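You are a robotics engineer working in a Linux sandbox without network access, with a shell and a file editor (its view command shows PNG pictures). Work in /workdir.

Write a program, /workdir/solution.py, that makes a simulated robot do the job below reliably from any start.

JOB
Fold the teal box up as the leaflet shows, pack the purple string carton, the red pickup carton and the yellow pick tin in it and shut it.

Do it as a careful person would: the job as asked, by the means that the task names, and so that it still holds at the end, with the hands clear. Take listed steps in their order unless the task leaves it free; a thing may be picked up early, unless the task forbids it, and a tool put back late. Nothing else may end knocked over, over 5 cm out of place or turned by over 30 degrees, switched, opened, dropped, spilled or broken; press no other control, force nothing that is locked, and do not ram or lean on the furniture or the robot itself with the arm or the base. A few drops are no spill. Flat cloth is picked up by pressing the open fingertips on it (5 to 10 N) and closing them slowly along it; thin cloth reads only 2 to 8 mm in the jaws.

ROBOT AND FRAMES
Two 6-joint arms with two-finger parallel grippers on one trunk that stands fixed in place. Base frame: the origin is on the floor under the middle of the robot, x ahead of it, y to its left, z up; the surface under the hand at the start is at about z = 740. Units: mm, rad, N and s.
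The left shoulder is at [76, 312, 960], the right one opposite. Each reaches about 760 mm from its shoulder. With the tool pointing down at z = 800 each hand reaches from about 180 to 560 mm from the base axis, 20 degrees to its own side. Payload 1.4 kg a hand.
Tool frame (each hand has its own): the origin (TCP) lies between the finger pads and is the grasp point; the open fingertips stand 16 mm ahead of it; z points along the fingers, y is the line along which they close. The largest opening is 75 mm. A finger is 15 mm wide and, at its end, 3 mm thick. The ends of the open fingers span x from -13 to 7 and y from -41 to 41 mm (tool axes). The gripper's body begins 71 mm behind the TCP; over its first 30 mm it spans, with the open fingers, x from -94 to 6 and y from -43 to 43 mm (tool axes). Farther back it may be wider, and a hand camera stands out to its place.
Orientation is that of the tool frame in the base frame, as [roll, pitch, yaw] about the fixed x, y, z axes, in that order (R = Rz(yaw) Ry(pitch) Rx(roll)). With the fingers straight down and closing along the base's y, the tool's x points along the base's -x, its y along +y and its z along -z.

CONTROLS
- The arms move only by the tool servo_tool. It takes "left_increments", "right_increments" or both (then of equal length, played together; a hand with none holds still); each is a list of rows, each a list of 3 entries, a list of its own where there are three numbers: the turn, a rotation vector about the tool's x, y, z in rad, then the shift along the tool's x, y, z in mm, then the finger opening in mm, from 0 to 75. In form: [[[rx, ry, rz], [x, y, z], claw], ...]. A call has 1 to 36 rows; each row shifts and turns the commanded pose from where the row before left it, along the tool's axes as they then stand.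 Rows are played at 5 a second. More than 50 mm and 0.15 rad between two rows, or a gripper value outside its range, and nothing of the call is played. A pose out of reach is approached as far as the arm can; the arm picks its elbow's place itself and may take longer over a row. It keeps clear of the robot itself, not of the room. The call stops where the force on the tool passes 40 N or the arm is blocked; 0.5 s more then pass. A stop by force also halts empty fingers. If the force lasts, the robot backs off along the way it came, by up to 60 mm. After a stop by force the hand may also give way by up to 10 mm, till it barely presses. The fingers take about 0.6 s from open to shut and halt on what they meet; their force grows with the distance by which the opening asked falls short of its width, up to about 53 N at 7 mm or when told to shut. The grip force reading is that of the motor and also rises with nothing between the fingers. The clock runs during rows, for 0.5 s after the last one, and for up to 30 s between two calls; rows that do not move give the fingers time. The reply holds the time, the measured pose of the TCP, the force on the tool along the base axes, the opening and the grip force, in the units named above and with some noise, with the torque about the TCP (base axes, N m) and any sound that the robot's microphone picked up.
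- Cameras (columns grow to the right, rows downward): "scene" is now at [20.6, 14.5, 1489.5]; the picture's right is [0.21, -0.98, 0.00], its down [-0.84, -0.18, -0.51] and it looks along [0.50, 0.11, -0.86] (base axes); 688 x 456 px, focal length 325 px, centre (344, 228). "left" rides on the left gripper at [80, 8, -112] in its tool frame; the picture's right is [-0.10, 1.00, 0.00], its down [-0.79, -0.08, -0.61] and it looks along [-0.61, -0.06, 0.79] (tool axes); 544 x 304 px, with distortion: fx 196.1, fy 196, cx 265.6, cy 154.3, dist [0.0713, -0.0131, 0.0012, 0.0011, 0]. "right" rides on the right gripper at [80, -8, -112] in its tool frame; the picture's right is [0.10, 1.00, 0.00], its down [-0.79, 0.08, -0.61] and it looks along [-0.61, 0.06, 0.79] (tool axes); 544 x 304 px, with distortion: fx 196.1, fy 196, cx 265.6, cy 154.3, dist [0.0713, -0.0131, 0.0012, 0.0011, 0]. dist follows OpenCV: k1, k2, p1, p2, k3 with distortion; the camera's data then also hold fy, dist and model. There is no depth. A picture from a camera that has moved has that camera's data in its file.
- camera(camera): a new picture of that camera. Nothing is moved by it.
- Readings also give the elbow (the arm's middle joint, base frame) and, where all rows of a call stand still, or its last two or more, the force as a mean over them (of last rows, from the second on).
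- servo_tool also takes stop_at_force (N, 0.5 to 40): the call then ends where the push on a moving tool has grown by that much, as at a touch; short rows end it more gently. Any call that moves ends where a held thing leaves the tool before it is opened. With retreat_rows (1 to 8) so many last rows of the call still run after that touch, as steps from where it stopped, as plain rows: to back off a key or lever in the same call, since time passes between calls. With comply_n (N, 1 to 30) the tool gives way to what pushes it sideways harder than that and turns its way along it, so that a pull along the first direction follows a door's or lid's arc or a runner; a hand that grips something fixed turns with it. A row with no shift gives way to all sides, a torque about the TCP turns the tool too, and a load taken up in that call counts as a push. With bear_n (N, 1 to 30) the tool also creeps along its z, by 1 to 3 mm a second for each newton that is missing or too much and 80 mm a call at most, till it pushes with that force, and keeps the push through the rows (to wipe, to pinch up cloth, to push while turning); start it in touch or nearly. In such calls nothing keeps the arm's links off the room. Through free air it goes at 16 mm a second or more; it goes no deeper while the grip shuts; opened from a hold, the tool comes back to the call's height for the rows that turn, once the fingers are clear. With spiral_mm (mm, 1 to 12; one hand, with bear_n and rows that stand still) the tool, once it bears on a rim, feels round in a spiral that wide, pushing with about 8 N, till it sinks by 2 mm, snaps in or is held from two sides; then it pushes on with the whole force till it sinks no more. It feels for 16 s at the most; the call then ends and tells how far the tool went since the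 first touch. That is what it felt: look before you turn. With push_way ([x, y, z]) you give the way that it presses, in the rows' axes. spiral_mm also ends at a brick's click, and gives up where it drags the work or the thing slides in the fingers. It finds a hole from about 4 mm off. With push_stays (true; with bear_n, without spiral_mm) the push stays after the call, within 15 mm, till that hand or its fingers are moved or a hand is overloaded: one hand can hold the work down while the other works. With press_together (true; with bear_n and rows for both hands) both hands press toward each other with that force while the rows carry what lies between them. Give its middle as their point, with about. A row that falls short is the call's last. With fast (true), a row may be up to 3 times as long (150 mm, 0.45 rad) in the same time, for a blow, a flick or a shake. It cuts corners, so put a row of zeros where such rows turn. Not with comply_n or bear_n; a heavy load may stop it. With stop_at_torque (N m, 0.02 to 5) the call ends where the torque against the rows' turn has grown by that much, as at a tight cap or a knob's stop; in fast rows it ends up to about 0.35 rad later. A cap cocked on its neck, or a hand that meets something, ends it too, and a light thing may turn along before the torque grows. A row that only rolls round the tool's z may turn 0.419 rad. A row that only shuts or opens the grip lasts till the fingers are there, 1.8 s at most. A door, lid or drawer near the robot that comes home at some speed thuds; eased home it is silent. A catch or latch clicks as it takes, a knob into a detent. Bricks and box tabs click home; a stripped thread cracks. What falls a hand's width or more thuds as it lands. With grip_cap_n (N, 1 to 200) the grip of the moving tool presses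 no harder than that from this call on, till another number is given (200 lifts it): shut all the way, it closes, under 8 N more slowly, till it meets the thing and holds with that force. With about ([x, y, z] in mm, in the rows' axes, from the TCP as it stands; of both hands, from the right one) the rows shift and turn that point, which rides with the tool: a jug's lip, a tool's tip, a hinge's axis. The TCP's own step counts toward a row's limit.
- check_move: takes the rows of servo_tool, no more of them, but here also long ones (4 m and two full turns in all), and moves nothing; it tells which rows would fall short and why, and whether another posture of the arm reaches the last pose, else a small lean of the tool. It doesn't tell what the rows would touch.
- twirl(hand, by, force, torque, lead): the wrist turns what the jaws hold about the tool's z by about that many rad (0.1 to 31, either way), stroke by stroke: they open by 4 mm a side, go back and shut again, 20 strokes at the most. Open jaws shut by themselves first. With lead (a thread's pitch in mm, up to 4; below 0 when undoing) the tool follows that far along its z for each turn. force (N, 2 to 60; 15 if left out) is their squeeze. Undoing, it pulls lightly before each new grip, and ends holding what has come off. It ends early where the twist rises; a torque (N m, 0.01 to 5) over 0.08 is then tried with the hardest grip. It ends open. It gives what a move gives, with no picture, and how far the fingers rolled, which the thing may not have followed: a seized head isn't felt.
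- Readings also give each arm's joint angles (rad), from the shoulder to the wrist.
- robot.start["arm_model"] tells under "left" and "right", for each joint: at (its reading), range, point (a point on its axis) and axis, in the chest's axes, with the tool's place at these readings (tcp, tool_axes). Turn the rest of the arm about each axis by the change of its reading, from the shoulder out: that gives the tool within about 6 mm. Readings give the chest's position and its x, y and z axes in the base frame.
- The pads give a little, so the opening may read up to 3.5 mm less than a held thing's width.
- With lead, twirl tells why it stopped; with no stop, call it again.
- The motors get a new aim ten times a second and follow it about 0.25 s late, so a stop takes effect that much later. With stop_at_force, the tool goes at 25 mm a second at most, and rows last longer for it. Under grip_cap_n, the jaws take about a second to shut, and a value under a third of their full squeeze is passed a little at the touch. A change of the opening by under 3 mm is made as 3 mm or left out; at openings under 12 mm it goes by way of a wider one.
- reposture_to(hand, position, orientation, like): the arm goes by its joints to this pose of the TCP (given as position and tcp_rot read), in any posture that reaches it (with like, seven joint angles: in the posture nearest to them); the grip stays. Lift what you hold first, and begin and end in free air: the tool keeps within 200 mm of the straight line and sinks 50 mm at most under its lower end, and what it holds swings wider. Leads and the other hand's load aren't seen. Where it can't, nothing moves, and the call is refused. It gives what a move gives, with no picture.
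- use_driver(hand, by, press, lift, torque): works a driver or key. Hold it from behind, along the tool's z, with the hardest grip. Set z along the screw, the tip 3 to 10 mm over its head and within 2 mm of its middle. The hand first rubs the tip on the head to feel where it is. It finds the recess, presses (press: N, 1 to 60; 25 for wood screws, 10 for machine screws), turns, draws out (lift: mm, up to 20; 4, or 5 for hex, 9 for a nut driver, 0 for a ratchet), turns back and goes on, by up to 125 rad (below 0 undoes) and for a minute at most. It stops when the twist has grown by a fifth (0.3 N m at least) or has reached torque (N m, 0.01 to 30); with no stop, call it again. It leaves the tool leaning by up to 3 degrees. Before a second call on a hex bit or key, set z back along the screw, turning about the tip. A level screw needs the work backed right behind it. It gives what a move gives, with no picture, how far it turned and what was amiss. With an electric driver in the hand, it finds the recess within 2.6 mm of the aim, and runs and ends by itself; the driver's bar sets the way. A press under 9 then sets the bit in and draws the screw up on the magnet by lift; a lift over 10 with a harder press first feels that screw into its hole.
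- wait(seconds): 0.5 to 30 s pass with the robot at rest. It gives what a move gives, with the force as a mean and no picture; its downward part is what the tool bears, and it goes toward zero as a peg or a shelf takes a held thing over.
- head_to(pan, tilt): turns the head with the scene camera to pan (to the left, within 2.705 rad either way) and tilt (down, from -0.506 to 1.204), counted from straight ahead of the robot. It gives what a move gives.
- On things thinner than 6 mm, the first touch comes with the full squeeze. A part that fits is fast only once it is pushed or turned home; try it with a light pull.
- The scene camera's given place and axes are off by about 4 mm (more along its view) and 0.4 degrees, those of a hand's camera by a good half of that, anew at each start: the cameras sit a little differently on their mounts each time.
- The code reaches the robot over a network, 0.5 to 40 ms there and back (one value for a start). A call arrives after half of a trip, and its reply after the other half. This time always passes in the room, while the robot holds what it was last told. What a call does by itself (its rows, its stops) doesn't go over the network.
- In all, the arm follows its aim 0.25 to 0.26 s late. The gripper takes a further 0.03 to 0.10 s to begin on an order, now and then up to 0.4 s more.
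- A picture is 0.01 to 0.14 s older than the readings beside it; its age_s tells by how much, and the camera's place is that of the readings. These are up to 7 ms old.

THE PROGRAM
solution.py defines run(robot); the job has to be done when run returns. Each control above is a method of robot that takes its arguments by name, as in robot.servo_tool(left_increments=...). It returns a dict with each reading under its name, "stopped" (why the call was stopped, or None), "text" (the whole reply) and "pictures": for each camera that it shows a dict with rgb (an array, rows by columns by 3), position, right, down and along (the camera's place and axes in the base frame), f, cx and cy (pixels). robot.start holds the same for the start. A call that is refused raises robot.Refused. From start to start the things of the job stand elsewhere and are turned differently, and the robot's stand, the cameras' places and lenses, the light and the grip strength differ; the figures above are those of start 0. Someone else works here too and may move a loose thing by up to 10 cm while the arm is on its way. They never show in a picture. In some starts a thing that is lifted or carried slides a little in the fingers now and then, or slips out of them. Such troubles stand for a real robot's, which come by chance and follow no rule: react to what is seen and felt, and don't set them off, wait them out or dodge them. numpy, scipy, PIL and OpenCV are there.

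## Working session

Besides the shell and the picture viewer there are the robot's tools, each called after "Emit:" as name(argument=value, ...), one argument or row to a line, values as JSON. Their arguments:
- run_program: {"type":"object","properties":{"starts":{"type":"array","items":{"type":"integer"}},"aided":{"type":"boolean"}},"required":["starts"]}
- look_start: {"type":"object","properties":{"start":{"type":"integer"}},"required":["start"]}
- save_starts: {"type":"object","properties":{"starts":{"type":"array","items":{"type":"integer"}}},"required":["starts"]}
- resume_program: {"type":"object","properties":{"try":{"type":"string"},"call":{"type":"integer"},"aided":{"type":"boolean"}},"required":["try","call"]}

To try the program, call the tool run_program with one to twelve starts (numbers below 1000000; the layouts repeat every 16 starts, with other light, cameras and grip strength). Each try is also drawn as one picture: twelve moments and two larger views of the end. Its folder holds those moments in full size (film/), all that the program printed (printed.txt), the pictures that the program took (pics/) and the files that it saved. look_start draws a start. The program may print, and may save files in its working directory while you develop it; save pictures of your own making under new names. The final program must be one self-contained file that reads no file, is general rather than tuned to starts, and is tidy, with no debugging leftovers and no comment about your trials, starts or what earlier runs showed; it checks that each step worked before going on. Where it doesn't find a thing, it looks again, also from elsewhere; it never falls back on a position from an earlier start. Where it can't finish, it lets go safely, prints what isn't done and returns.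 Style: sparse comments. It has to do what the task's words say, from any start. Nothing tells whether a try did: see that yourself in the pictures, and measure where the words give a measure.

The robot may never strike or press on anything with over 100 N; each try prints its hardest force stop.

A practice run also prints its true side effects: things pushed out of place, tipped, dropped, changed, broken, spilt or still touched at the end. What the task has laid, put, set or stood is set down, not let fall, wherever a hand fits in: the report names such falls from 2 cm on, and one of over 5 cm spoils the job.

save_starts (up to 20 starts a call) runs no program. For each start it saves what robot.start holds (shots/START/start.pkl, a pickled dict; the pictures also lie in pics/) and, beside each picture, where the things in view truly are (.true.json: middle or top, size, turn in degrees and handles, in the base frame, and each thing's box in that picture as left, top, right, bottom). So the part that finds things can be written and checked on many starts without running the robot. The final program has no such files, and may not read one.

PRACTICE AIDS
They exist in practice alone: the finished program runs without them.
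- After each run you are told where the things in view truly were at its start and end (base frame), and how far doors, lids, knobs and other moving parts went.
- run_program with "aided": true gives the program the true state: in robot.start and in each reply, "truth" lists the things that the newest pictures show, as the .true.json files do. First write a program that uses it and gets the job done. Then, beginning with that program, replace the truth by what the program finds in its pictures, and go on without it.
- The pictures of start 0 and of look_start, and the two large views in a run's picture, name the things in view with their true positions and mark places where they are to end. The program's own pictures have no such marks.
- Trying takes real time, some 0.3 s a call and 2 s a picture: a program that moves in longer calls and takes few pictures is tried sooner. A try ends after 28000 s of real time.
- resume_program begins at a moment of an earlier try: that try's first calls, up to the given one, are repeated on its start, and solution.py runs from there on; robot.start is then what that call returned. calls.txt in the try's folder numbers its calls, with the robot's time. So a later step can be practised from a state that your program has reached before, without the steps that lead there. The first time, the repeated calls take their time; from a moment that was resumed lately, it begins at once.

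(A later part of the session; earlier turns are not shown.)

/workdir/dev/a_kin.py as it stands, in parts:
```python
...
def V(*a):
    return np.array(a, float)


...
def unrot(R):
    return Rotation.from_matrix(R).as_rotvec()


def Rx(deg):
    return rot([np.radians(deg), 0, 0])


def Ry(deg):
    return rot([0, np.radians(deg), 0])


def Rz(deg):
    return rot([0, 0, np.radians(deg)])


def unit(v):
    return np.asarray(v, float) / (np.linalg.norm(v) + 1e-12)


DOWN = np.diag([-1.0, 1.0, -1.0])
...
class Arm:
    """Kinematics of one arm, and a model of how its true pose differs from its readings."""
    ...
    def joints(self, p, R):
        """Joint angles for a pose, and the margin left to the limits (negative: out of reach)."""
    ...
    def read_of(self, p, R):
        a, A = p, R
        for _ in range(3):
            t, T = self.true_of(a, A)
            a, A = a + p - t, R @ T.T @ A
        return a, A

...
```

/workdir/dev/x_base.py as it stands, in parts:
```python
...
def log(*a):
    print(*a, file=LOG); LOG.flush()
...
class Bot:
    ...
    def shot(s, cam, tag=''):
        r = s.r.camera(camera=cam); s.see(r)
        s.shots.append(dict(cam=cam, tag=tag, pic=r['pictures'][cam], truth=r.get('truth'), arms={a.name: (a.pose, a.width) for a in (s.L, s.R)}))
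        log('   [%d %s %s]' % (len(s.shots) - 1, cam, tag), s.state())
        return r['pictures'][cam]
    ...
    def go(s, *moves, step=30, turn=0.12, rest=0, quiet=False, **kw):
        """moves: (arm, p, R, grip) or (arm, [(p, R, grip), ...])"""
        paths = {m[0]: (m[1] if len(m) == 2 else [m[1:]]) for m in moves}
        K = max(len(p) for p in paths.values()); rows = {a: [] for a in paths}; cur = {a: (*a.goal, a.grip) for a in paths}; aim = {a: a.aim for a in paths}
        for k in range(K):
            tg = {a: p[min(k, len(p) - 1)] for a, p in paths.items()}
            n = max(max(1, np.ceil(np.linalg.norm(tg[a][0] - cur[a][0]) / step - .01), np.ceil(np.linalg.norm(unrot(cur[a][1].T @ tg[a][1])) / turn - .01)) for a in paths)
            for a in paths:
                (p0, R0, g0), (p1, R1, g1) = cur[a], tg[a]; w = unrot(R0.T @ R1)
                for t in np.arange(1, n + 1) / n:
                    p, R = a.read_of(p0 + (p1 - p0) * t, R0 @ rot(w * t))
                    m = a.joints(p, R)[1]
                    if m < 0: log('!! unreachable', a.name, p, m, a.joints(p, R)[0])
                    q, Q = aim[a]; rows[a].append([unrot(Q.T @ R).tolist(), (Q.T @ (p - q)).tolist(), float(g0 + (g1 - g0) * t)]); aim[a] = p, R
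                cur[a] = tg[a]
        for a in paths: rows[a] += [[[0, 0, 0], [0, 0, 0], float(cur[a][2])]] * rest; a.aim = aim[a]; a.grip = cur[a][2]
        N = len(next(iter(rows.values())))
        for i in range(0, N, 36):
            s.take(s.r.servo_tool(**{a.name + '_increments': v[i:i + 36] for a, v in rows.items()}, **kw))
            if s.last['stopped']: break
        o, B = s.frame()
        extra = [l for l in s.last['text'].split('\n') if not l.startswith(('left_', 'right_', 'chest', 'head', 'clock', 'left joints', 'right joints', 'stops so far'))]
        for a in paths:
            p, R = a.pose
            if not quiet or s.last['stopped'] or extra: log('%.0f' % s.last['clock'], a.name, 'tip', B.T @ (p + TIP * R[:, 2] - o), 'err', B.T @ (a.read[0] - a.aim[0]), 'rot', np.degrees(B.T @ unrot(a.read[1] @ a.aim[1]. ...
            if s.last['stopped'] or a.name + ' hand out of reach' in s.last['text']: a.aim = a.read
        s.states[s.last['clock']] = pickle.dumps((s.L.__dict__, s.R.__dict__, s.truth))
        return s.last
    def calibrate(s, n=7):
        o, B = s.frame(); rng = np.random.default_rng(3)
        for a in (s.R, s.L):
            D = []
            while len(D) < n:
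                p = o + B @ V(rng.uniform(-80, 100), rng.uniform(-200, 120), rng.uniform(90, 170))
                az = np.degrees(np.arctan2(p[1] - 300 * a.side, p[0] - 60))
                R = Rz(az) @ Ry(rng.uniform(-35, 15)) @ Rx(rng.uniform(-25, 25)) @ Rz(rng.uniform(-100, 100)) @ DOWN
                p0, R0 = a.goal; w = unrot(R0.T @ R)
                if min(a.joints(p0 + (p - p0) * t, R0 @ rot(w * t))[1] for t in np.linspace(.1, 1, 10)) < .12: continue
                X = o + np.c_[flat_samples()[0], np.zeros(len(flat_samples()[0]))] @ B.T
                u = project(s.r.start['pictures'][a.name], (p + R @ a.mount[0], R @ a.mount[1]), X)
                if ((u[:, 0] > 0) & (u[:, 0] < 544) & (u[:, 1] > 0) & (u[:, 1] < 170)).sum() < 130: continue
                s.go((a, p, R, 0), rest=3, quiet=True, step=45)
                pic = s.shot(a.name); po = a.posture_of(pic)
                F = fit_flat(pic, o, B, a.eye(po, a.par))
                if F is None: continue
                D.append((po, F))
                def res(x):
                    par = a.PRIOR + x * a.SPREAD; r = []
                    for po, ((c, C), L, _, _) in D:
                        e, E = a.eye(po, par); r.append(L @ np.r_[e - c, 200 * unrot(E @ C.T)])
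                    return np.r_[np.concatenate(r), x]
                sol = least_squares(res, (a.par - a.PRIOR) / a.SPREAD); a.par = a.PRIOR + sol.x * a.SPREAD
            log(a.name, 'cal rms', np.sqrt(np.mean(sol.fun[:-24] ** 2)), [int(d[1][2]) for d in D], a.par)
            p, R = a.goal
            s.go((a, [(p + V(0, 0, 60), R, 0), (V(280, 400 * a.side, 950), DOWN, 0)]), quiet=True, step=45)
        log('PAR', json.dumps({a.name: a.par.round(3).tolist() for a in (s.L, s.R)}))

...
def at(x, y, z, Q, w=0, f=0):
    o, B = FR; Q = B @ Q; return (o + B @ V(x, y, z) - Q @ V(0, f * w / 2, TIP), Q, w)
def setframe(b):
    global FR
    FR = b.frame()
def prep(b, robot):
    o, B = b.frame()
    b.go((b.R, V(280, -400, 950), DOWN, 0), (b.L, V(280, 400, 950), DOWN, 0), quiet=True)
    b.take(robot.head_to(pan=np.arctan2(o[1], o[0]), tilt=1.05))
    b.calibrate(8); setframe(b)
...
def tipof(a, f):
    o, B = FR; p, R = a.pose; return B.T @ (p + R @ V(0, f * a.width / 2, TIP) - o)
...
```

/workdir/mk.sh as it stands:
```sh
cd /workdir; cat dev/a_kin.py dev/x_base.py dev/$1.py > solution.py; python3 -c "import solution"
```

```bash
cd /workdir; ls start0 start0/pics shots/0 shots/0/pics pics; cat dev/e5.py dev/e4.py; cat shots/0/pics/000_scene.true.json | head -c 5000
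```

```text
pics:

shots/0:
pics
start.pkl

shots/0/pics:
000_left.json
000_left.png
000_left.true.json
000_right.json
000_right.png
000_right.true.json
000_scene.json
000_scene.png
000_scene.true.json

start0:
pics

start0/pics:
000_left.json
000_left.png
000_right.json
000_right.png
000_scene.json
000_scene.png
RESUME = '006_start12'
def main(b, robot):
    setframe(b); L, R = b.L, b.R
    H = Rz(-70) @ Ry(-35) @ DOWN
    b.go((L, [at(20, 50, 30, H, 60), at(-30, 75, 25, H, 60)]), rest=2, quiet=True)
    b.go((L, [at(-30, 75, -15, H, 60)]), rest=2, step=6)
    sgn = -1; Q = Rx(30) @ Ry(-25) @ Rz(90) @ DOWN; f = 1 if Q[0, 1] * sgn > 0 else -1
    b.go((R, [at(-170, -70, 100, Q, 75, f), at(-170, -70, -15, Q, 75, f)]), rest=2)
    b.go((R, [at(-149, -70, -15, Q, 75, f), at(-143, -70, -8, Q, 75, f), at(-140, -70, 0, Q, 75, f)]), rest=2, step=3);  b.shot('right', 'under')
    def arc(a, r=38): return at(sgn * (101.5 + r * np.cos(np.radians(a)) + 1.6 * np.sin(np.radians(a))), -70, 1.6 + r * np.sin(np.radians(a)) - 1.6 * np.cos(np.radians(a)), Q, 75, f)
    for top in (25, 45, 70, 90, 120, 150):
        b.go((R, [arc(a) for a in np.linspace(10, top, 8)]), rest=2); b.shot('right', 'at %d' % top)
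        if b.truth['teal box right side']['now'] < 2: return
        b.go((R, [arc(a) for a in np.linspace(top, 0, 8)]), rest=2, quiet=True); b.shot('right', 'released')
    robot.wait(seconds=20); b.shot('right', 'later')
RESUME = None
def main(b, robot):
    o, B = b.frame(); L, R = b.L, b.R
    b.go((b.R, V(280, -400, 950), DOWN, 0), (b.L, V(280, 400, 950), DOWN, 0))
    b.take(robot.head_to(pan=np.arctan2(o[1], o[0]), tilt=1.05))
    b.calibrate(8)
    def at(x, y, z, Q, w=0, f=0):
        Q = B @ Q; return (o + B @ V(x, y, z) - Q @ V(0, f * w / 2, TIP), Q, w)
    H = Rz(-50) @ Ry(-20) @ DOWN
    b.go((L, [at(20, 50, 100, H), at(20, 50, 15, H)]), rest=2)
    for z in (8, 4, 0, -4, -8, -12): b.go((L, *at(20, 50, z, H)), rest=3)
    Q = Ry(-30) @ Rz(90) @ DOWN
    f = 1 if Q[0, 1] < 0 else -1
    b.go((R, [at(-175, -40, 100, Q, 70, f), at(-175, -40, -8, Q, 70, f), at(-147, -40, -8, Q, 70, f)]), rest=2)
    arc = lambda a, r=45: at(-101.5 - r * np.cos(np.radians(a)) - 1.6 * np.sin(np.radians(a)), -40, 1.6 + r * np.sin(np.radians(a)) - 1.6 * np.cos(np.radians(a)), Q if a < 60 else Ry(-30 - (a - 60) * .3) @ Rz(90) @ DOWN, 70, f)
    for top in (20, 45, 90, 120, 150):
        b.go((R, [arc(a) for a in np.linspace(0, top, 8)]), rest=2); b.shot('right', 'at %d' % top)
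        b.go((R, [arc(a) for a in np.linspace(top, -5, 8)]), rest=2); b.shot('right', 'released')
    robot.wait(seconds=20); b.shot('right', 'later'); b.shot('scene')
{"time_s": 0.0, "things": [{"name": "teal box", "centre": [500.0, -110.0, 741.0], "size": [203.0, 183.0, 3.0], "yaw": 166.0, "tilt": 0, "foot_top_z": [740.0, 743.0], "box": [380, 200, 447, 273]}, {"name": "purple string carton", "centre": [521.0, 194.0, 750.0], "size": [98.0, 54.0, 20.0], "yaw": 102.0, "tilt": 0, "foot_top_z": [740.0, 760.0], "box": [300, 193, 336, 213]}, {"name": "teal box inside", "top": [500.0, -112.0, 743.0], "size": [176.0, 146.0], "yaw": 166.0}, {"name": "red pickup carton", "centre": [395.0, 247.0, 753.0], "size": [92.0, 46.0, 26.0], "yaw": 86.0, "tilt": 0, "foot_top_z": [740.0, 766.0], "box": [266, 223, 306, 251]}, {"name": "yellow pick tin", "centre": [615.0, 166.0, 749.0], "size": [60.0, 46.0, 18.0], "yaw": 29.0, "tilt": 0, "foot_top_z": [740.0, 758.0], "box": [326, 168, 346, 189]}, {"name": "teal box right side", "centre": [376.0, -79.0, 741.0], "moves": "turns", "axis": [0.24, 0.97, 0.0], "pivot": [402.0, -86.0, 741.0], "now": 0.0, "shut_open": [90.0, 0.0], "box": [373, 247, 446, 294]}, {"name": "teal box right back ear", "centre": [348.0, -193.0, 741.0], "handles": [[346.0, -216.0, 741.0]], "moves": "turns", "axis": [-0.97, 0.24, 0.0], "pivot": [354.0, -165.0, 741.0], "now": 0.0, "shut_open": [90.0, 0.0], "box": [442, 278, 471, 301]}, {"name": "teal box right front ear", "centre": [405.0, 35.0, 741.0], "handles": [[414.0, 56.0, 741.0]], "moves": "turns", "axis": [0.97, -0.24, 0.0], "pivot": [397.0, 6.0, 741.0], "now": -0.0, "shut_open": [90.0, 0.0], "box": [354, 239, 381, 263]}, {"name": "teal box back wall", "centre": [472.0, -225.0, 741.0], "moves": "turns", "axis": [-0.97,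 0.24, 0.0], "pivot": [478.0, -199.0, 741.0], "now": -0.0, "shut_open": [90.0, 0.0], "box": [454, 216, 490, 285]}, {"name": "teal box right lid wing", "centre": [329.0, -310.0, 741.0], "handles": [[311.0, -318.0, 741.0]], "moves": "turns", "axis": [0.24, 0.97, 0.0], "pivot": [350.0, -311.0, 741.0], "now": 0.0, "shut_open": [90.0, 0.0], "box": [473, 284, 541, 328]}, {"name": "teal box front wall", "centre": [529.0, 4.0, 741.0], "moves": "turns", "axis": [0.97, -0.24, 0.0], "pivot": [523.0, -21.0, 741.0], "now": -0.0, "shut_open": [90.0, 0.0], "box": [361, 184, 405, 247]}, {"name": "teal box wall top", "centre": [536.0, 33.0, 741.0], "moves": "turns", "axis": [0.97, -0.24, 0.0], "pivot": [535.0, 30.0, 741.0], "now": -0.0, "shut_open": [90.0, 0.0], "box": [360, 184, 390, 238]}, {"name": "teal box inner wall", "centre": [543.0, 62.0, 741.0], "handles": [[548.0, 80.0, 741.0]], "moves": "turns", "axis": [0.97, -0.24, 0.0], "pivot": [537.0, 37.0, 741.0], "now": -0.0, "shut_open": [90.0, 0.0], "box": [343, 179, 388, 237]}, {"name": "teal box lid", "centre": [444.0, -335.0, 741.0], "moves": "turns", "axis": [-0.97, 0.24, 0.0], "pivot": [465.0, -251.0, 741.0], "now": 0.0, "shut_open": [90.0, 0.0], "box": [471, 223, 556, 315]}, {"name": "teal box left side", "centre": [625.0, -141.0, 741.0], "moves": "turns", "axis": [-0.24, -0.97, 0.0], "pivot": [599.0, -135.0, 741.0], "now": 0.0, "shut_open": [90.0, 0.0], "box": [412, 178, 428, 186]}, {"name": "teal box left back ear", "centre": [596.0, -255.0, 741.0], "handles": [[580.0, -275.0, 741.0]], "moves": "turns", "axis": [-0.97, 0.24, 0.0], "pivot": [604.0, -227.0, 741.0], "now": 0.0, "shut_open": [90.0, 0.0], "box": [475, 201, 495, 221]}]}
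```

View /workdir/start0/pics/000_scene.png

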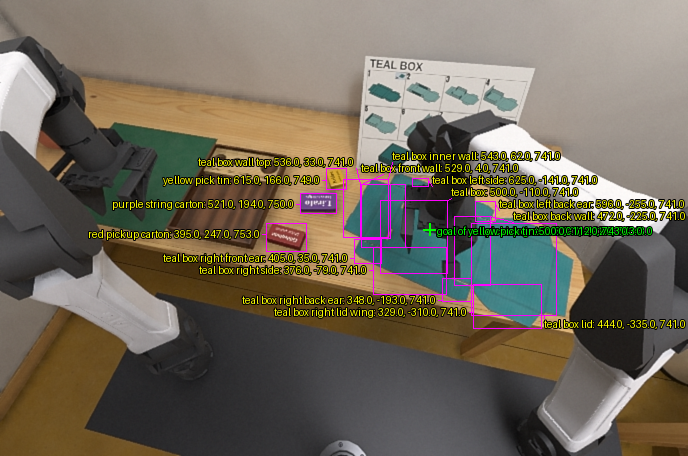

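```bash
cd /workdir; cat dev/vis0.py; python3 -c "
import json,numpy as np
for s in range(16):
    T={}
    for c in ('left','right','scene'):
        for t in json.load(open(f'shots/{s}/pics/000_{c}.true.json'))['things']: T[t['name']]=t
    b=T['teal box']; th=np.radians(b['yaw']-180); c=np.array(b['centre'][:2]); R=np.array([[np.cos(th),-np.sin(th)],[np.sin(th),np.cos(th)]])
    print(s,c,round((np.degrees(th)+180)%360-180),'near corners',(c+R@[-153,130]).round(),(c+R@[-153,-130]).round(),(c+R@[-142,-293]).round(), [k for k in T if not k.startswith('teal')])
"; cat runs/009_start12/log.txt | tail -20; cat runs/013_start12/log.txt | tail
```

```text
from lib0 import *
def cam_of(pic):
    return np.array(pic['position'],float), np.array([pic['right'],pic['down'],pic['along']],float).T
def project(pic, X, pose=None):
    c,R = pose or cam_of(pic)
    Y=(np.asarray(X,float)-c)@R; z=np.maximum(Y[...,2],1e-3); x=Y[...,0]/z; y=Y[...,1]/z
    if 'dist' in pic:
        k1,k2,p1,p2,k3=pic['dist']; r2=np.minimum(x*x+y*y,3.5); g=1+k1*r2+k2*r2*r2+k3*r2**3
        x,y=x*g+2*p1*x*y+p2*(r2+2*x*x), y*g+p1*(r2+2*y*y)+2*p2*x*y
    return np.stack([pic['f']*x+pic['cx'], pic.get('fy',pic['f'])*y+pic['cy']],-1)
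def frame_of(truth):
    t=[t for t in truth if t['name']=='teal box'][0]; return V(t['centre'][0], t['centre'][1], 740), Rz(t['yaw'] - 180)
def rect(pic,o,B,xr=(-180,180),yr=(-390,230),s=2,pose=None,z=2):
    X,Y=np.meshgrid(np.arange(xr[1],xr[0],-1/s),np.arange(yr[1],yr[0],-1/s),indexing='ij')
    uv=project(pic,o+np.stack([X,Y,0*X+z],-1)@B.T,pose).astype(np.float32)
    return cv2.remap(pic['rgb'][...,::-1],uv[...,0]-.5,uv[...,1]-.5,cv2.INTER_CUBIC)
0 [ 500. -110.] -14 near corners [383.  53.] [ 320. -199.] [ 291. -360.] ['purple string carton', 'red pickup carton', 'yellow pick tin']
1 [ 424. -125.] 3 near corners [264.  -3.] [ 278. -263.] [ 298. -425.] ['purple string carton', 'red pickup carton', 'yellow pick tin', 'caddy']
2 [ 418. -189.] -17 near corners [310. -20.] [ 234. -269.] [ 197. -428.] ['purple string carton', 'red pickup carton', 'yellow pick tin', 'caddy']
3 [ 361. -186.] -6 near corners [222. -41.] [ 195. -299.] [ 189. -463.] ['purple string carton', 'red pickup carton', 'yellow pick tin']
4 [ 490. -215.] -21 near corners [394. -39.] [ 301. -282.] [ 252. -438.] ['purple string carton', 'red pickup carton', 'yellow pick tin']
5 [ 392. -227.] 0 near corners [239. -97.] [ 239. -357.] [ 250. -520.] ['purple string carton', 'red pickup carton', 'yellow pick tin', 'caddy']
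6 [ 343. -217.] 8 near corners [ 173. -110.] [ 210. -367.] [ 243. -527.] ['purple string carton', 'red pickup carton', 'yellow pick tin', 'caddy']
7 [412. -72.] -1 near corners [261.  61.] [ 257. -199.] [ 265. -362.] ['purple string carton', 'red pickup carton', 'yellow pick tin']
8 [ 491. -193.] 15 near corners [ 310. -107.] [ 377. -358.] [ 430. -513.] ['purple string carton', 'red pickup carton', 'yellow pick tin']
9 [497. -84.] -4 near corners [353.  56.] [ 335. -203.] [ 335. -366.] ['purple string carton', 'red pickup carton', 'yellow pick tin', 'caddy']
10 [467. -90.] -23 near corners [377.  89.] [ 275. -150.] [ 222. -304.] ['purple string carton', 'red pickup carton', 'yellow pick tin']
11 [ 463. -275.] -2 near corners [ 315. -140.] [ 306. -400.] [ 311. -563.] ['purple string carton', 'red pickup carton', 'yellow pick tin', 'caddy']
12 [ 385. -103.] -5 near corners [244.  40.] [ 221. -219.] [ 218. -383.] ['purple string carton', 'red pickup carton', 'yellow pick tin']
13 [ 426. -109.] -4 near corners [282.  31.] [ 264. -228.] [ 264. -391.] ['purple string carton', 'red pickup carton', 'yellow pick tin']
14 [ 467. -186.] -4 near corners [323. -46.] [ 305. -305.] [ 305. -468.] ['purple string carton', 'red pickup carton', 'yellow pick tin', 'caddy']
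15 [ 472. -116.] -6 near corners [333.  29.] [ 306. -229.] [ 300. -393.] ['purple string carton', 'red pickup carton', 'yellow pick tin', 'caddy']
81 right tip [133.  -69.1   4.6] err [2.9 1.  6.6] rot [ 0.1 -0.2 -0.2] F [1.3 0.2 3. ] w 70.0  
83 right tip [120.5 -68.6   3.3] err [11.9  1.6  5.6] rot [ 0.2 -2.4  0.2] F [5.3 1.1 0.5] w 70.0  
   [0 right pushed]  box [385.0, -104.0, 741.0] 175.0 tilt 0
86 right tip [107.5 -72.1  17.8] err [ 2.2 -2.8 -3. ] rot [-0.7 -0.2  0.2] F [ 2.2  1.3 -1.7] w 70.0  
   [1 right at 25] ls=1 box [385.0, -104.0, 741.0] 175.0 tilt 0
   [2 right released] ls=1 box [385.0, -104.0, 741.0] 175.0 tilt 0
91 right tip [ 98.9 -72.2  30.6] err [ 1.6 -3.  -2.6] rot [-0.7 -0.   0.2] F [ 3.2  1.8 -0.4] w 70.0  
   [3 right at 45] ls=1 box [385.0, -104.0, 741.0] 175.0 tilt 0
   [4 right released] ls=1 box [385.0, -104.0, 741.0] 175.0 tilt 0
98 right tip [-129.4  -66.7    1.7] err [1.  2.1 2.6] rot [0.4 0.4 0.2] F [1.1 0.1 1.8] w 70.0  
100 right tip [-116.7  -69.1    2.4] err [-8.  -0.2  3.3] rot [-0.   1.6  0.1] F [-4.4  0.2  4.7] w 70.0  
   [5 right pushed] ls=1 box [386.0, -104.0, 741.0] 175.0 tilt 0
103 right tip [-109.5  -66.9   19.4] err [-2.9  2.  -1.7] rot [0.7 0.7 0.1] F [ 0.8  0.6 -1.5] w 70.0  
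   [6 right at 25] ls=1 rs=1 box [387.0, -105.0, 741.0] 176.0 tilt 0
   [7 right released] ls=1 rs=1 box [387.0, -105.0, 741.0] 176.0 tilt 0
108 right tip [-72.8 -65.6  47.6] err [-1.2  1.3  1. ] rot [ 0.2 -0.  -0. ] F [-2.3 -1.3 -0.6] w 70.0  
   [8 right at 90] ls=1 rs=1 box [387.0, -105.0, 741.0] 176.0 tilt 0
   [9 right released] ls=1 rs=1 box [387.0, -105.0, 741.0] 176.0 tilt 0
   [10 right later] ls=1 rs=1 box [387.0, -105.0, 741.0] 176.0 tilt 0
   [11 scene ] ls=1 rs=1 box [387.0, -105.0, 741.0] 176.0 tilt 0
78 left tip [-23.8  68.    5.5] err [ 6.1 -6.1 20.4] rot [-2.2 -1.1 -0.3] F [-2.7  3.2 10.3] w 60.1  
!! unreachable right [ 236.6 -173.1  784.5] -0.021872286167904598 [ 0.8 -0.1  3.1 -0.5  1.6 -0.6]
!! unreachable right [ 236.5 -172.6  756.1] -0.04968993932127752 [ 0.8  0.2  3.1 -0.9  1.6 -0.6]
82 right tip [-134.7  -76.4   92.6] err [ 2.5  0.8 92.6] rot [ 0.2  0.1 -0.1] F [ 2.2 -0.4  2.4] w 74.9  ["right hand out of reach, approached as far as the arm can: row 14 (row 14: the arm would meet the robot's body; short by 5.0 mm and 0.0 rad)"]
84 right tip [-133.5  -78.6   95.8] err [-26.4  -0.8  81.6] rot [-0.1  0.2 -0. ] F [-1.5  0.3 -1.2] w 74.9  
   [0 right under]  box [386.0, -111.0, 741.0] 175.0 tilt 0
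87 right tip [-131.8  -71.3  111.3] err [-26.3  -1.1  81. ] rot [-0.2  0.2 -0.3] F [-0.9  1.1 -1. ] w 74.9  
   [1 right at 25]  box [386.0, -111.0, 741.0] 175.0 tilt 0
```

```bash
cd /workdir; python3 - <<'E'
s=open('dev/x_base.py').read()
s=s.replace("""            if s.last['stopped']: break
""","""            if s.last['stopped'] or 'hand out of reach' in s.last['text']: break
""")
s=s.replace("""            if s.last['stopped'] or a.name + ' hand out of reach' in s.last['text']: a.aim = a.read""","""            if s.last['stopped'] or 'hand out of reach' in s.last['text']: a.aim = a.read""")
s=s.replace("""    def calibrate(s, n=7):""","""    def ok(s, a, path):
        rows = []; q, Q = a.aim
        for p, R, g in path:
            p, R = a.read_of(p, R)
            if a.joints(p, R)[1] < .02: return False
            rows.append([unrot(Q.T @ R).tolist(), (Q.T @ (p - q)).tolist(), float(g)]); q, Q = p, R
        t = s.r.check_move(**{a.name + '_increments': rows})['text']
        return 'fall short' not in t
    def calibrate(s, n=7):""")
open('dev/x_base.py','w').write(s)
E
cat > dev/e6.py <<'E'
RESUME = None
def main(b, robot):
    prep(b, robot); L, R = b.L, b.R
    H = Rz(-70) @ Ry(-25) @ DOWN
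    b.go((L, [at(-20, 60, 100, H, 0), at(-70, 70, 25, H, 0)]), rest=2, quiet=True)
    b.go((L, [at(-70, 70, -12, H, 0)]), rest=2, step=6)
    best = None
    for tx in (30, 40, 50, 20, 60):
        for ty in (30, 25, 20, 15):
            Q = Rx(tx) @ Ry(-ty) @ Rz(90) @ DOWN; f = -1 if Q[0, 1] > 0 else 1
            k = b.ok(R, [at(-172, -60, 100, Q, 75, f), at(-172, -60, -15, Q, 75, f), at(-140, -60, -8, Q, 75, f)])
            log(tx, ty, k)
            if k and (best is None or ty > best[0]): best = ty, Q, f
    _, Q, f = best
    b.go((R, [at(-172, -60, 100, Q, 75, f), at(-172, -60, -15, Q, 75, f)]), rest=2); b.shot('right', 'beside')
    b.go((R, [at(-149, -60, -15, Q, 75, f), at(-143, -60, -8, Q, 75, f), at(-140, -60, 0, Q, 75, f)]), rest=2, step=3);  b.shot('right', 'under')
    def arc(a, r=38): return at(-(101.5 + r * np.cos(np.radians(a)) + 1.6 * np.sin(np.radians(a))), -60, 1.6 + r * np.sin(np.radians(a)) - 1.6 * np.cos(np.radians(a)), Q, 75, f)
    for top in (25, 45):
        b.go((R, [arc(a) for a in np.linspace(10, top, 8)]), rest=2); b.shot('right', 'at %d' % top)
        if b.truth['teal box right side']['now'] < 2: return
        b.go((R, [arc(a) for a in np.linspace(top, 0, 8)]), rest=2, quiet=True); b.shot('right', 'released')
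E
sh mk.sh e6; cat mk.sh
```

```text
cd /workdir; cat dev/a_kin.py dev/x_base.py dev/$1.py > solution.py; python3 -c "import solution"
```

Emit:
run_program(
  starts=[1],
  aided=true,
)

```text
start 1: the program ran to its end; ended at 82 s after 60 calls; force stops 0; side effects: order box is still touched; picture: runs/014_start1/film.png
truly, at the start (base frame, mm): teal box middle [424.0, -125.0, 741.0], turned -177.0 degrees; purple string carton middle [483.0, 184.0, 750.0], turned -95.0 degrees; teal box inside top [424.0, -127.0, 743.0], turned -177.0 degrees; red pickup carton middle [396.0, 186.0, 753.0], turned -102.0 degrees; yellow pick tin middle [656.0, 148.0, 749.0], turned -2.0 degrees; teal box right side middle [296.0, -132.0, 741.0], turned to -0.0 degrees (shut 90.0, open 0.0); teal box right front ear middle [290.0, -14.0, 741.0], turned to -0.0 degrees (shut 90.0, open 0.0); teal box right back ear middle [302.0, -249.0, 741.0], turned to 0.0 degrees (shut 90.0, open 0.0); teal box front wall middle [418.0, -7.0, 741.0], turned to -0.0 degrees (shut 90.0, open 0.0); teal box wall top middle [416.0, 23.0, 741.0], turned to -0.0 degrees (shut 90.0, open 0.0); teal box inner wall middle [415.0, 52.0, 741.0], turned to -0.0 degrees (shut 90.0, open 0.0); teal box back wall middle [430.0, -243.0, 741.0], turned to -0.0 degrees (shut 90.0, open 0.0); caddy middle [500.0, 440.0, 756.0], turned -90.0 degrees; teal box right lid wing middle [318.0, -366.0, 741.0], turned to 0.0 degrees (shut 90.0, open 0.0); teal box left side middle [552.0, -118.0, 741.0], turned to 0.0 degrees (shut 90.0, open 0.0); teal box left front ear middle [546.0, -1.0, 741.0], turned to -0.0 degrees (shut 90.0, open 0.0)
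truly, at the end (base frame, mm): teal box middle [430.0, -128.0, 741.0], turned -175.0 degrees; purple string carton middle [483.0, 184.0, 750.0], turned -95.0 degrees; teal box inside top [430.0, -129.0, 743.0], turned -175.0 degrees; red pickup carton middle [396.0, 186.0, 753.0], turned -102.0 degrees; yellow pick tin middle [656.0, 148.0, 749.0], turned -2.0 degrees; teal box right back ear middle [312.0, -255.0, 742.0], turned to 0.0 degrees (shut 90.0, open 0.0); teal box right front ear middle [293.0, -21.0, 742.0], turned to 0.0 degrees (shut 90.0, open 0.0); teal box right side middle [302.0, -138.0, 742.0], turned to 1.4 degrees (shut 90.0, open 0.0); teal box front wall middle [421.0, -10.0, 742.0], turned to 0.1 degrees (shut 90.0, open 0.0); teal box wall top middle [418.0, 20.0, 742.0], turned to -0.0 degrees (shut 90.0, open 0.0); teal box inner wall middle [416.0, 49.0, 742.0], turned to -0.0 degrees (shut 90.0, open 0.0); teal box back wall middle [439.0, -246.0, 742.0], turned to -0.0 degrees (shut 90.0, open 0.0); teal box right lid wing middle [331.0, -371.0, 742.0], turned to 0.0 degrees (shut 90.0, open 0.0); teal box left front ear middle [548.0, 0.0, 742.0], turned to 0.1 degrees (shut 90.0, open 0.0); teal box lid middle [448.0, -358.0, 742.0], turned to 0.0 degrees (shut 90.0, open 0.0); teal box left side middle [558.0, -118.0, 742.0], turned to 0.0 degrees (shut 90.0, open 0.0)
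truly, parts that move: teal box right side turns from 90 (shut) to 0 (open) degrees: -0 at the start, -0 to 1.5 on the way, 1.4 at the end; teal box right front ear turns from 90 (shut) to 0 (open) degrees: -0 at the start, -0 to -0 on the way, 0 at the end; teal box right back ear turns from 90 (shut) to 0 (open) degrees: 0 at the start, 0 to 0 on the way, 0 at the end; teal box front wall turns from 90 (shut) to 0 (open) degrees: -0 at the start, -0 to 0.1 on the way, 0.1 at the end; teal box wall top turns from 90 (shut) to 0 (open) degrees: -0 at the start, -0 to -0 on the way, -0 at the end; teal box inner wall turns from 90 (shut) to 0 (open) degrees: -0 at the start, -0 to -0 on the way, -0 at the end; teal box back wall turns from 90 (shut) to 0 (open) degrees: -0 at the start, -0.1 to -0 on the way, -0 at the end; teal box right lid wing turns from 90 (shut) to 0 (open) degrees: 0 at the start, 0 to 0 on the way, 0 at the end
```

```bash
cd /workdir; tail -n 36 runs/014_start1/log.txt | cut -c1-220; ls runs/014_start1/pics | tail -8; tail -12 runs/014_start1/calls.txt | cut -c1-100
```

```text
   [9 left ]  box [424.0, -125.0, 741.0] -177.0 tilt 0
   [10 left ]  box [424.0, -125.0, 741.0] -177.0 tilt 0
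   [11 left ]  box [424.0, -125.0, 741.0] -177.0 tilt 0
   [12 left ]  box [424.0, -125.0, 741.0] -177.0 tilt 0
   [13 left ]  box [424.0, -125.0, 741.0] -177.0 tilt 0
   [14 left ]  box [424.0, -125.0, 741.0] -177.0 tilt 0
   [15 left ]  box [424.0, -125.0, 741.0] -177.0 tilt 0
left cal rms 1.459130026737045 [201, 173, 216, 152, 227, 199, 186, 174] [-0.3  0.6  0.2  3.2 -1.5 -0.1  0.  -1.   0.1 12.3  2.2 -3.4  2.5  0.5 -1.   0.1 -0.  -0.  -0.   0.4 -0.8  1.7  2.4  0.2]
PAR {"left": [-0.307, 0.579, 0.178, 3.244, -1.451, -0.123, 0.046, -0.976, 0.054, 12.27, 2.221, -3.4, 2.503, 0.482, -0.975, 0.141, -0.03, -0.019, -0.0, 0.408, -0.817, 1.686, 2.403, 0.192], "right": [-0.554, 0.015, 0.169, 
71 left tip [-68.5  68.8   5.5] err [ 1.5 -0.8 17.4] rot [-0.2 -0.3 -0.2] F [-2.3  2.8  8.2] w 0.0  
30 30 False
30 25 True
30 20 True
30 15 True
40 30 False
40 25 False
40 20 True
40 15 True
50 30 False
50 25 True
50 20 True
50 15 True
20 30 True
20 25 True
20 20 True
20 15 True
60 30 False
60 25 True
60 20 True
60 15 True
75 right tip [-136.   -65.8    4.3] err [3.4 0.5 1.7] rot [ 0.2 -0.5 -0.2] F [-0.8  0.5  2.7] w 74.7  
   [16 right beside]  box [425.0, -126.0, 741.0] -177.0 tilt 0
79 right tip [-115.1  -68.2   11.8] err [-6.4 -2.7 -5.8] rot [-0.5  1.3 -0.3] F [-1.   1.  -2.5] w 74.7  
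   [17 right under] rs=2 box [427.0, -127.0, 742.0] -176.0 tilt 0
82 right tip [-109.6  -62.1   32.2] err [-1.4  0.3 -1.6] rot [ 0.2  0.2 -0.2] F [-0.3  0.5 -1.9] w 74.7  
   [18 right at 25] rs=1 box [430.0, -128.0, 741.0] -175.0 tilt 0
043_left.json
043_left.png
067_right.json
067_right.png
069_right.json
069_right.png
072_right.json
072_right.png
49 70.6 s check_move
50 70.7 s check_move
51 70.7 s check_move
52 70.7 s check_move
53 70.7 s check_move
54 70.7 s check_move
55 75.2 s servo_tool
56 75.2 s camera
57 79.2 s servo_tool
58 79.2 s camera
59 81.7 s servo_tool
60 81.7 s camera
```

View /workdir/runs/014_start1/film.png

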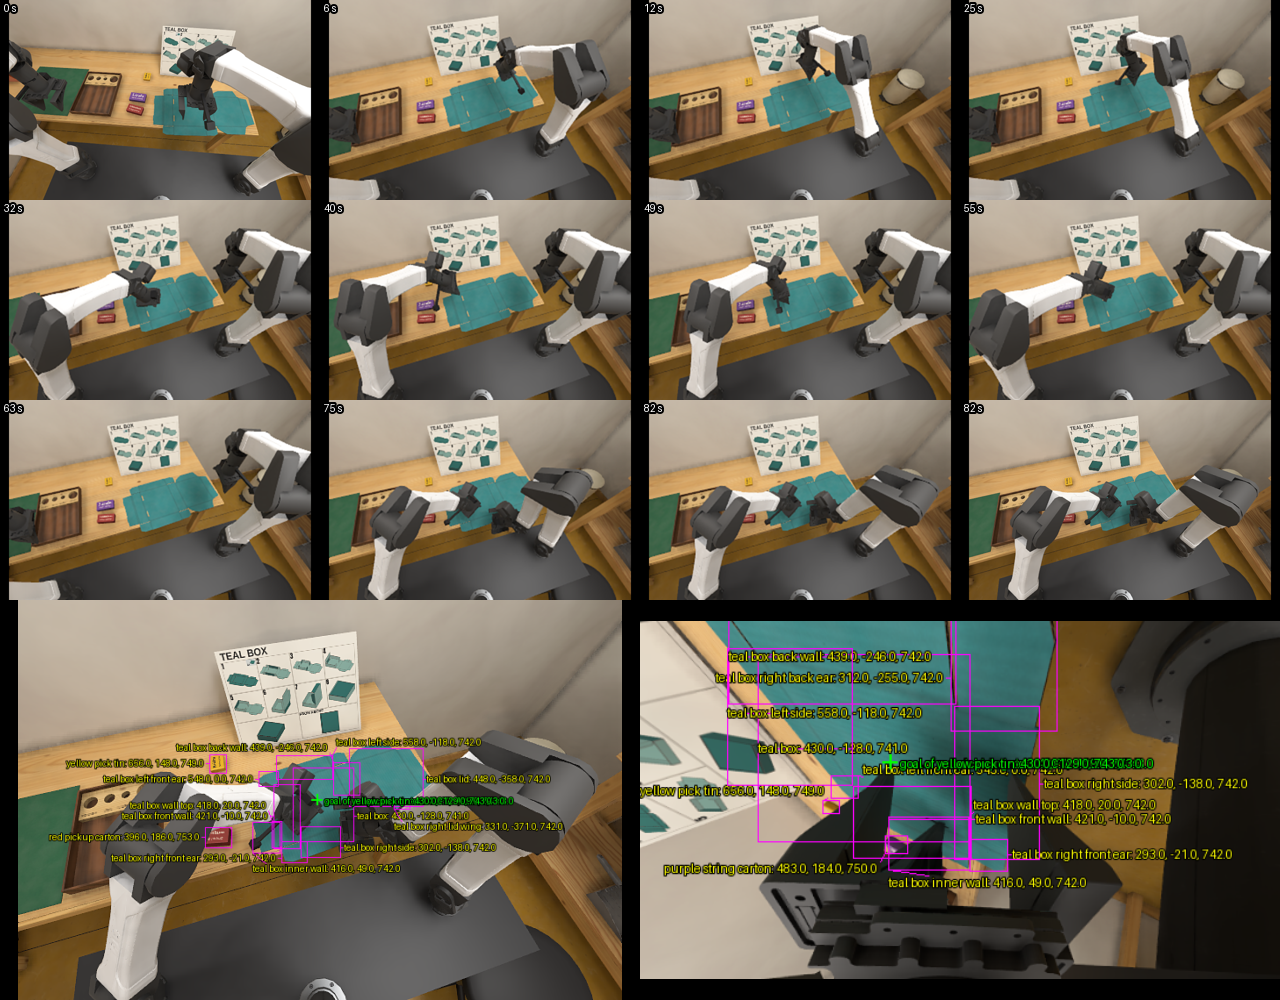

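```bash
cd /workdir; cat > dev/sheet.py <<'E'
import sys,pickle,cv2,numpy as np
run=sys.argv[1]; S=pickle.load(open(f'/workdir/runs/{run}/shots.pkl','rb'))
idx=[int(i) for i in sys.argv[2].split(',')] if ',' in sys.argv[2] or ':' not in sys.argv[2] else list(range(len(S)))[slice(*[int(x) if x else None for x in sys.argv[2].split(':')])]
cols=int(sys.argv[3]) if len(sys.argv)>3 else 2; sc=float(sys.argv[4]) if len(sys.argv)>4 else 1
T=[]
for i in idx:
    im=S[i]['pic']['rgb'][...,::-1].copy(); w=int(544*sc); h=int(304*sc)
    if S[i]['cam']=='scene': im=im[36:420]
    im=cv2.resize(im,(w,h),interpolation=cv2.INTER_CUBIC if sc>=1 else cv2.INTER_AREA); cv2.putText(im,f"{i} {S[i]['tag']}",(4,14),0,.5,(0,255,255),1); T.append(im)
while len(T)%cols: T.append(0*T[0])
cv2.imwrite('/workdir/pics/sheet.png',np.vstack([np.hstack(T[i:i+cols]) for i in range(0,len(T),cols)]))
E
python3 dev/sheet.py 014_start1 16,17,18 2 1.2
```

```text
(no output)
```

View /workdir/pics/sheet.png

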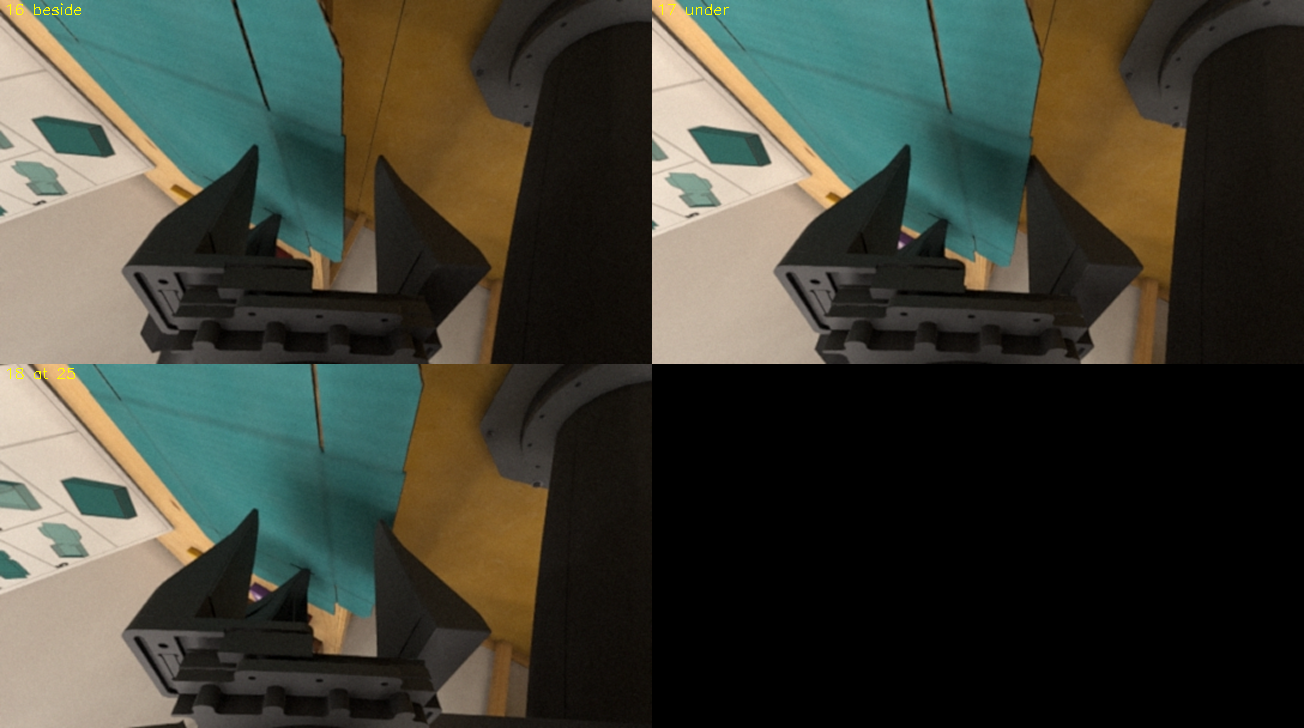

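```bash
cd /workdir; grep -n servo runs/014_start1/calls.txt | tail -7 | cut -c1-80; cat >> dev/x_base.py <<'E'
def tool(z, y):
    z = unit(z); y = unit(np.asarray(y, float) - z * np.dot(y, z)); return np.c_[np.cross(y, z), y, z]
def direction(az, el):
    return V(np.cos(np.radians(az)) * np.cos(np.radians(el)), np.sin(np.radians(az)) * np.cos(np.radians(el)), -np.sin(np.radians(el)))
E
cat > /tmp/t.py <<'E'
import sys,os,pickle; os.chdir('/tmp')
exec(open('/workdir/dev/a_kin.py').read()+open('/workdir/dev/x_base.py').read())
st=pickle.load(open('/workdir/shots/1/start.pkl','rb')); R=Arm('right',st)
for x,y in ((280,-190),(180,-190),(180,-100),(180,0)):
  print(x,y)
  for el in (0,10,20,30,40,50):
    s=''
    for az in range(0,121,15):
        m=[]
        for u in (1,-1):
            Q=tool(direction(az,el),V(0,0,u)); p=V(x,y,735)+Q@V(0,37*u,-16); m.append(R.joints(p,Q)[1])
        s+=' %5.2f/%5.2f'%tuple(m)
    print(el,s)
E
python3 /tmp/t.py
```

```text
34:34 59.0 s servo_tool
36:36 63.1 s servo_tool
37:37 68.2 s servo_tool
38:38 70.6 s servo_tool
55:55 75.2 s servo_tool
57:57 79.2 s servo_tool
59:59 81.7 s servo_tool
280 -190
0  -2.65/-1.18 -2.56/-1.44 -2.70/-2.61 -1.32/-2.57 -1.05/-1.53  0.05/ 0.10 -0.07/ 0.25 -0.24/ 0.07 -0.39/-0.11
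10  -2.76/-0.52 -2.64/-1.19 -1.42/-2.71 -0.93/-2.65 -0.03/-1.12  0.14/-0.70  0.26/ 0.04  0.16/ 0.22 -0.08/ 0.12
20  -1.25/-0.04 -2.80/-0.86 -1.18/-1.37 -0.51/-2.80  0.22/-0.84  0.31/-0.99  0.36/-0.40  0.47/-0.06  0.22/ 0.11
30  -0.86/ 0.12 -1.10/-0.35 -0.71/-0.95 -0.02/-1.09  0.21/-0.45  0.46/-0.75  0.50/-0.76  0.56/-0.34  0.48/-0.09
40  -0.11/ 0.16 -0.25/ 0.02 -0.04/-0.12  0.08/-0.25  0.25/-0.09  0.45/-0.60  0.66/-1.03  0.69/-0.60  0.69/-0.29
50  -0.01/ 0.25 -0.00/ 0.12  0.07/ 0.03  0.18/-0.01  0.31/-0.05  0.47/-0.48  0.64/-0.93  0.80/-0.83  0.86/-0.49
180 -190
0   0.49/ 0.35  0.30/ 0.27  0.32/ 0.25  0.33/ 0.17  0.25/ 0.44  0.29/ 0.49  0.30/ 0.49  0.15/ 0.43  0.02/ 0.27
10   0.28/ 0.34  0.30/ 0.26  0.29/ 0.21  0.22/ 0.23  0.22/ 0.30  0.28/ 0.28  0.37/ 0.28  0.47/ 0.31  0.28/ 0.34
20  -0.04/ 0.39 -0.15/ 0.20 -2.55/-0.02 -0.30/-2.80  0.05/ 0.03  0.28/-0.12  0.41/-0.00  0.50/ 0.10  0.55/ 0.18
30  -0.55/ 0.28 -2.48/ 0.05 -2.10/-0.15 -2.65/-2.35 -0.09/-2.06  0.13/-0.99  0.35/-0.42  0.54/-0.18  0.66/-0.02
40  -0.99/ 0.19 -1.91/-0.01 -2.03/-0.19 -1.35/-2.28 -0.13/-1.98  0.06/-1.87  0.25/-0.96  0.43/-0.52  0.59/-0.25
50  -0.53/ 0.16 -1.08/ 0.01 -1.28/-0.14 -0.23/-0.27 -0.09/-1.42  0.06/-0.63  0.21/-0.73  0.36/-0.91  0.49/-0.54
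180 -100
0   0.34/ 0.01  0.09/ 0.04 -2.63/-1.17 -2.48/-1.45 -2.62/-2.59 -1.41/-2.49 -1.14/-2.66  0.06/ 0.13 -0.01/ 0.32
10   0.02/ 0.24 -0.82/ 0.14 -2.74/-0.24 -2.55/-1.13 -2.71/-2.68 -1.04/-2.55 -0.07/-2.81  0.15/-0.61  0.26/ 0.05
20  -0.46/ 0.35 -0.86/ 0.32 -1.21/ 0.14 -2.66/-0.78 -1.36/-2.83 -0.67/-2.66  0.17/-1.08  0.31/-1.00  0.36/-0.39
30  -0.84/ 0.49 -0.64/ 0.36 -0.92/ 0.12 -1.32/-0.29 -0.96/-1.04 -0.19/-1.31  0.15/-0.78  0.39/-0.73  0.50/-0.77
40  -1.04/ 0.56 -0.48/ 0.35 -0.16/ 0.15 -0.48/-0.00 -0.14/-0.20  0.01/-0.48  0.18/-0.14  0.38/-0.56  0.59/-1.06
50  -0.83/ 0.55 -0.37/ 0.38 -0.06/ 0.23 -0.06/ 0.09  0.00/-0.01  0.11/-0.06  0.25/-0.05  0.40/-0.42  0.57/-0.89
180 0
0  -0.03/-0.39 -0.87/-0.47 -1.10/-0.68 -1.27/-0.92 -1.29/-1.14 -1.16/-1.29 -0.94/-1.28 -0.71/-1.12 -0.49/-0.90
10  -0.21/ 0.20 -0.58/ 0.15 -0.66/-0.01 -1.03/-0.53 -1.08/-0.88 -0.90/-1.08 -0.57/-1.05 -0.07/-0.71  0.16/-0.45
20  -0.67/ 0.33 -0.64/ 0.33 -0.19/ 0.47 -0.66/-0.08 -0.73/-0.49 -0.52/-0.73 -0.13/-0.68  0.42/-0.25  0.34/-0.56
30  -0.93/ 0.49 -0.62/ 0.52 -0.11/ 0.51 -0.14/ 0.32 -0.22/-0.00 -0.03/-0.21  0.31/-0.16  0.49/-0.07  0.52/-0.56
40  -1.06/ 0.66 -0.57/ 0.70 -0.14/ 0.57  0.17/ 0.39  0.18/ 0.27  0.26/ 0.19  0.38/ 0.17  0.55/-0.10  0.71/-0.53
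50  -0.93/ 0.84 -0.52/ 0.82 -0.14/ 0.65  0.19/ 0.51  0.32/ 0.39  0.38/ 0.32  0.49/ 0.22  0.64/-0.11  0.81/-0.48
```

```bash
cd /workdir; cat > dev/e6.py <<'E'
RESUME = '014_start1'
def main(b, robot):
    setframe(b); L, R = b.L, b.R
    best = None
    for el in (25, 30, 35, 40, 45, 50):
        s = ''
        for az in (-15, 0, 15, 30, 45, 60):
          for u in (-1, 1):
            Q = tool(direction(az, el), V(0, 0, u)); f = -u
            k = b.ok(R, [at(-190, -60, 120, Q, 75, f), at(-172, -60, -22, Q, 75, f), at(-136, -60, -22, Q, 75, f), at(-136, -60, 10, Q, 75, f)])
            s += ' %d' % k; slope = np.degrees(np.arctan2(-Q[2, 2], Q[0, 2])) + az * .1
            if k and (best is None or slope < best[0]): best = slope, Q, f
          s += ' |'
        log(el, s)
    _, Q, f = best; log(best)
    b.go((R, [at(-190, -60, 120, Q, 75, f), at(-180, -60, -22, Q, 75, f)]), rest=2); b.shot('right', 'beside')
    b.go((R, [at(-136, -60, -22, Q, 75, f)]), rest=2, step=6);  b.shot('right', 'under')
    for z in (-10, -5, 0, 5, 10, 15, 20, 25, 30, 0):
        b.go((R, [at(-134, -60, z, Q, 75, f)]), rest=3, step=4); log(tipof(R, f)); b.shot('right', 'at %d' % z)
E
sh mk.sh e6
```

```text
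(no output)
```

Emit:
resume_program(
  try="014_start1",
  call=38,
  aided=true,
)

```text
start 1: the program crashed; ended at 71 s after 20 calls; force stops 0; side effects: order box is still touched; picture: runs/015_start1/film.png
truly, at the start (base frame, mm): teal box middle [424.0, -125.0, 741.0], turned -177.0 degrees; purple string carton middle [483.0, 184.0, 750.0], turned -95.0 degrees; teal box inside top [424.0, -127.0, 743.0], turned -177.0 degrees; red pickup carton middle [396.0, 186.0, 753.0], turned -102.0 degrees; yellow pick tin middle [656.0, 148.0, 749.0], turned -2.0 degrees; teal box right side middle [296.0, -132.0, 741.0], turned to -0.0 degrees (shut 90.0, open 0.0); teal box right front ear middle [290.0, -14.0, 741.0], turned to -0.0 degrees (shut 90.0, open 0.0); teal box right back ear middle [302.0, -249.0, 741.0], turned to 0.0 degrees (shut 90.0, open 0.0); teal box front wall middle [418.0, -7.0, 741.0], turned to -0.0 degrees (shut 90.0, open 0.0); teal box wall top middle [416.0, 23.0, 741.0], turned to -0.0 degrees (shut 90.0, open 0.0); teal box inner wall middle [415.0, 52.0, 741.0], turned to -0.0 degrees (shut 90.0, open 0.0); teal box back wall middle [430.0, -243.0, 741.0], turned to -0.0 degrees (shut 90.0, open 0.0); caddy middle [500.0, 440.0, 756.0], turned -90.0 degrees; teal box right lid wing middle [318.0, -366.0, 741.0], turned to 0.0 degrees (shut 90.0, open 0.0); teal box left side middle [552.0, -118.0, 741.0], turned to 0.0 degrees (shut 90.0, open 0.0); teal box left front ear middle [546.0, -1.0, 741.0], turned to -0.0 degrees (shut 90.0, open 0.0)
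truly, at the end (base frame, mm): teal box middle [425.0, -126.0, 741.0], turned -177.0 degrees; purple string carton middle [483.0, 184.0, 750.0], turned -95.0 degrees; teal box inside top [425.0, -128.0, 743.0], turned -177.0 degrees; red pickup carton middle [396.0, 186.0, 753.0], turned -102.0 degrees; yellow pick tin middle [656.0, 148.0, 749.0], turned -2.0 degrees; teal box right front ear middle [291.0, -15.0, 741.0], turned to 0.0 degrees (shut 90.0, open 0.0); teal box front wall middle [418.0, -8.0, 741.0], turned to 0.0 degrees (shut 90.0, open 0.0); teal box right side middle [297.0, -133.0, 741.0], turned to 0.0 degrees (shut 90.0, open 0.0); teal box wall top middle [417.0, 22.0, 742.0], turned to -0.0 degrees (shut 90.0, open 0.0); teal box inner wall middle [415.0, 51.0, 742.0], turned to -0.0 degrees (shut 90.0, open 0.0); teal box left front ear middle [546.0, -2.0, 742.0], turned to 0.0 degrees (shut 90.0, open 0.0); teal box right back ear middle [303.0, -250.0, 742.0], turned to 0.0 degrees (shut 90.0, open 0.0); teal box back wall middle [431.0, -244.0, 742.0], turned to 0.0 degrees (shut 90.0, open 0.0); teal box right lid wing middle [319.0, -366.0, 741.0], turned to 0.0 degrees (shut 90.0, open 0.0); teal box left side middle [553.0, -119.0, 742.0], turned to 0.0 degrees (shut 90.0, open 0.0); teal box lid middle [436.0, -357.0, 742.0], turned to -0.0 degrees (shut 90.0, open 0.0)
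truly, parts that move: teal box right side turns from 90 (shut) to 0 (open) degrees: -0 at the start, -0 to -0 on the way, 0 at the end; teal box right front ear turns from 90 (shut) to 0 (open) degrees: -0 at the start, -0 to -0 on the way, 0 at the end; teal box right back ear turns from 90 (shut) to 0 (open) degrees: 0 at the start, 0 to 0 on the way, 0 at the end; teal box front wall turns from 90 (shut) to 0 (open) degrees: -0 at the start, -0 to -0 on the way, 0 at the end; teal box wall top turns from 90 (shut) to 0 (open) degrees: -0 at the start, -0 to -0 on the way, -0 at the end; teal box inner wall turns from 90 (shut) to 0 (open) degrees: -0 at the start, -0 to -0 on the way, -0 at the end; teal box back wall turns from 90 (shut) to 0 (open) degrees: -0 at the start, -0 to -0 on the way, 0 at the end; teal box right lid wing turns from 90 (shut) to 0 (open) degrees: 0 at the start, 0 to 0 on the way, 0 at the end
Traceback (most recent call last):
  File "solution.py", line 295, in run
    try: main(b, robot)
         ~~~~^^^^^^^^^^
  File "solution.py", line 343, in main
    _, Q, f = best; log(best)
    ^^^^^^^
TypeError: cannot unpack non-iterable NoneType object
```

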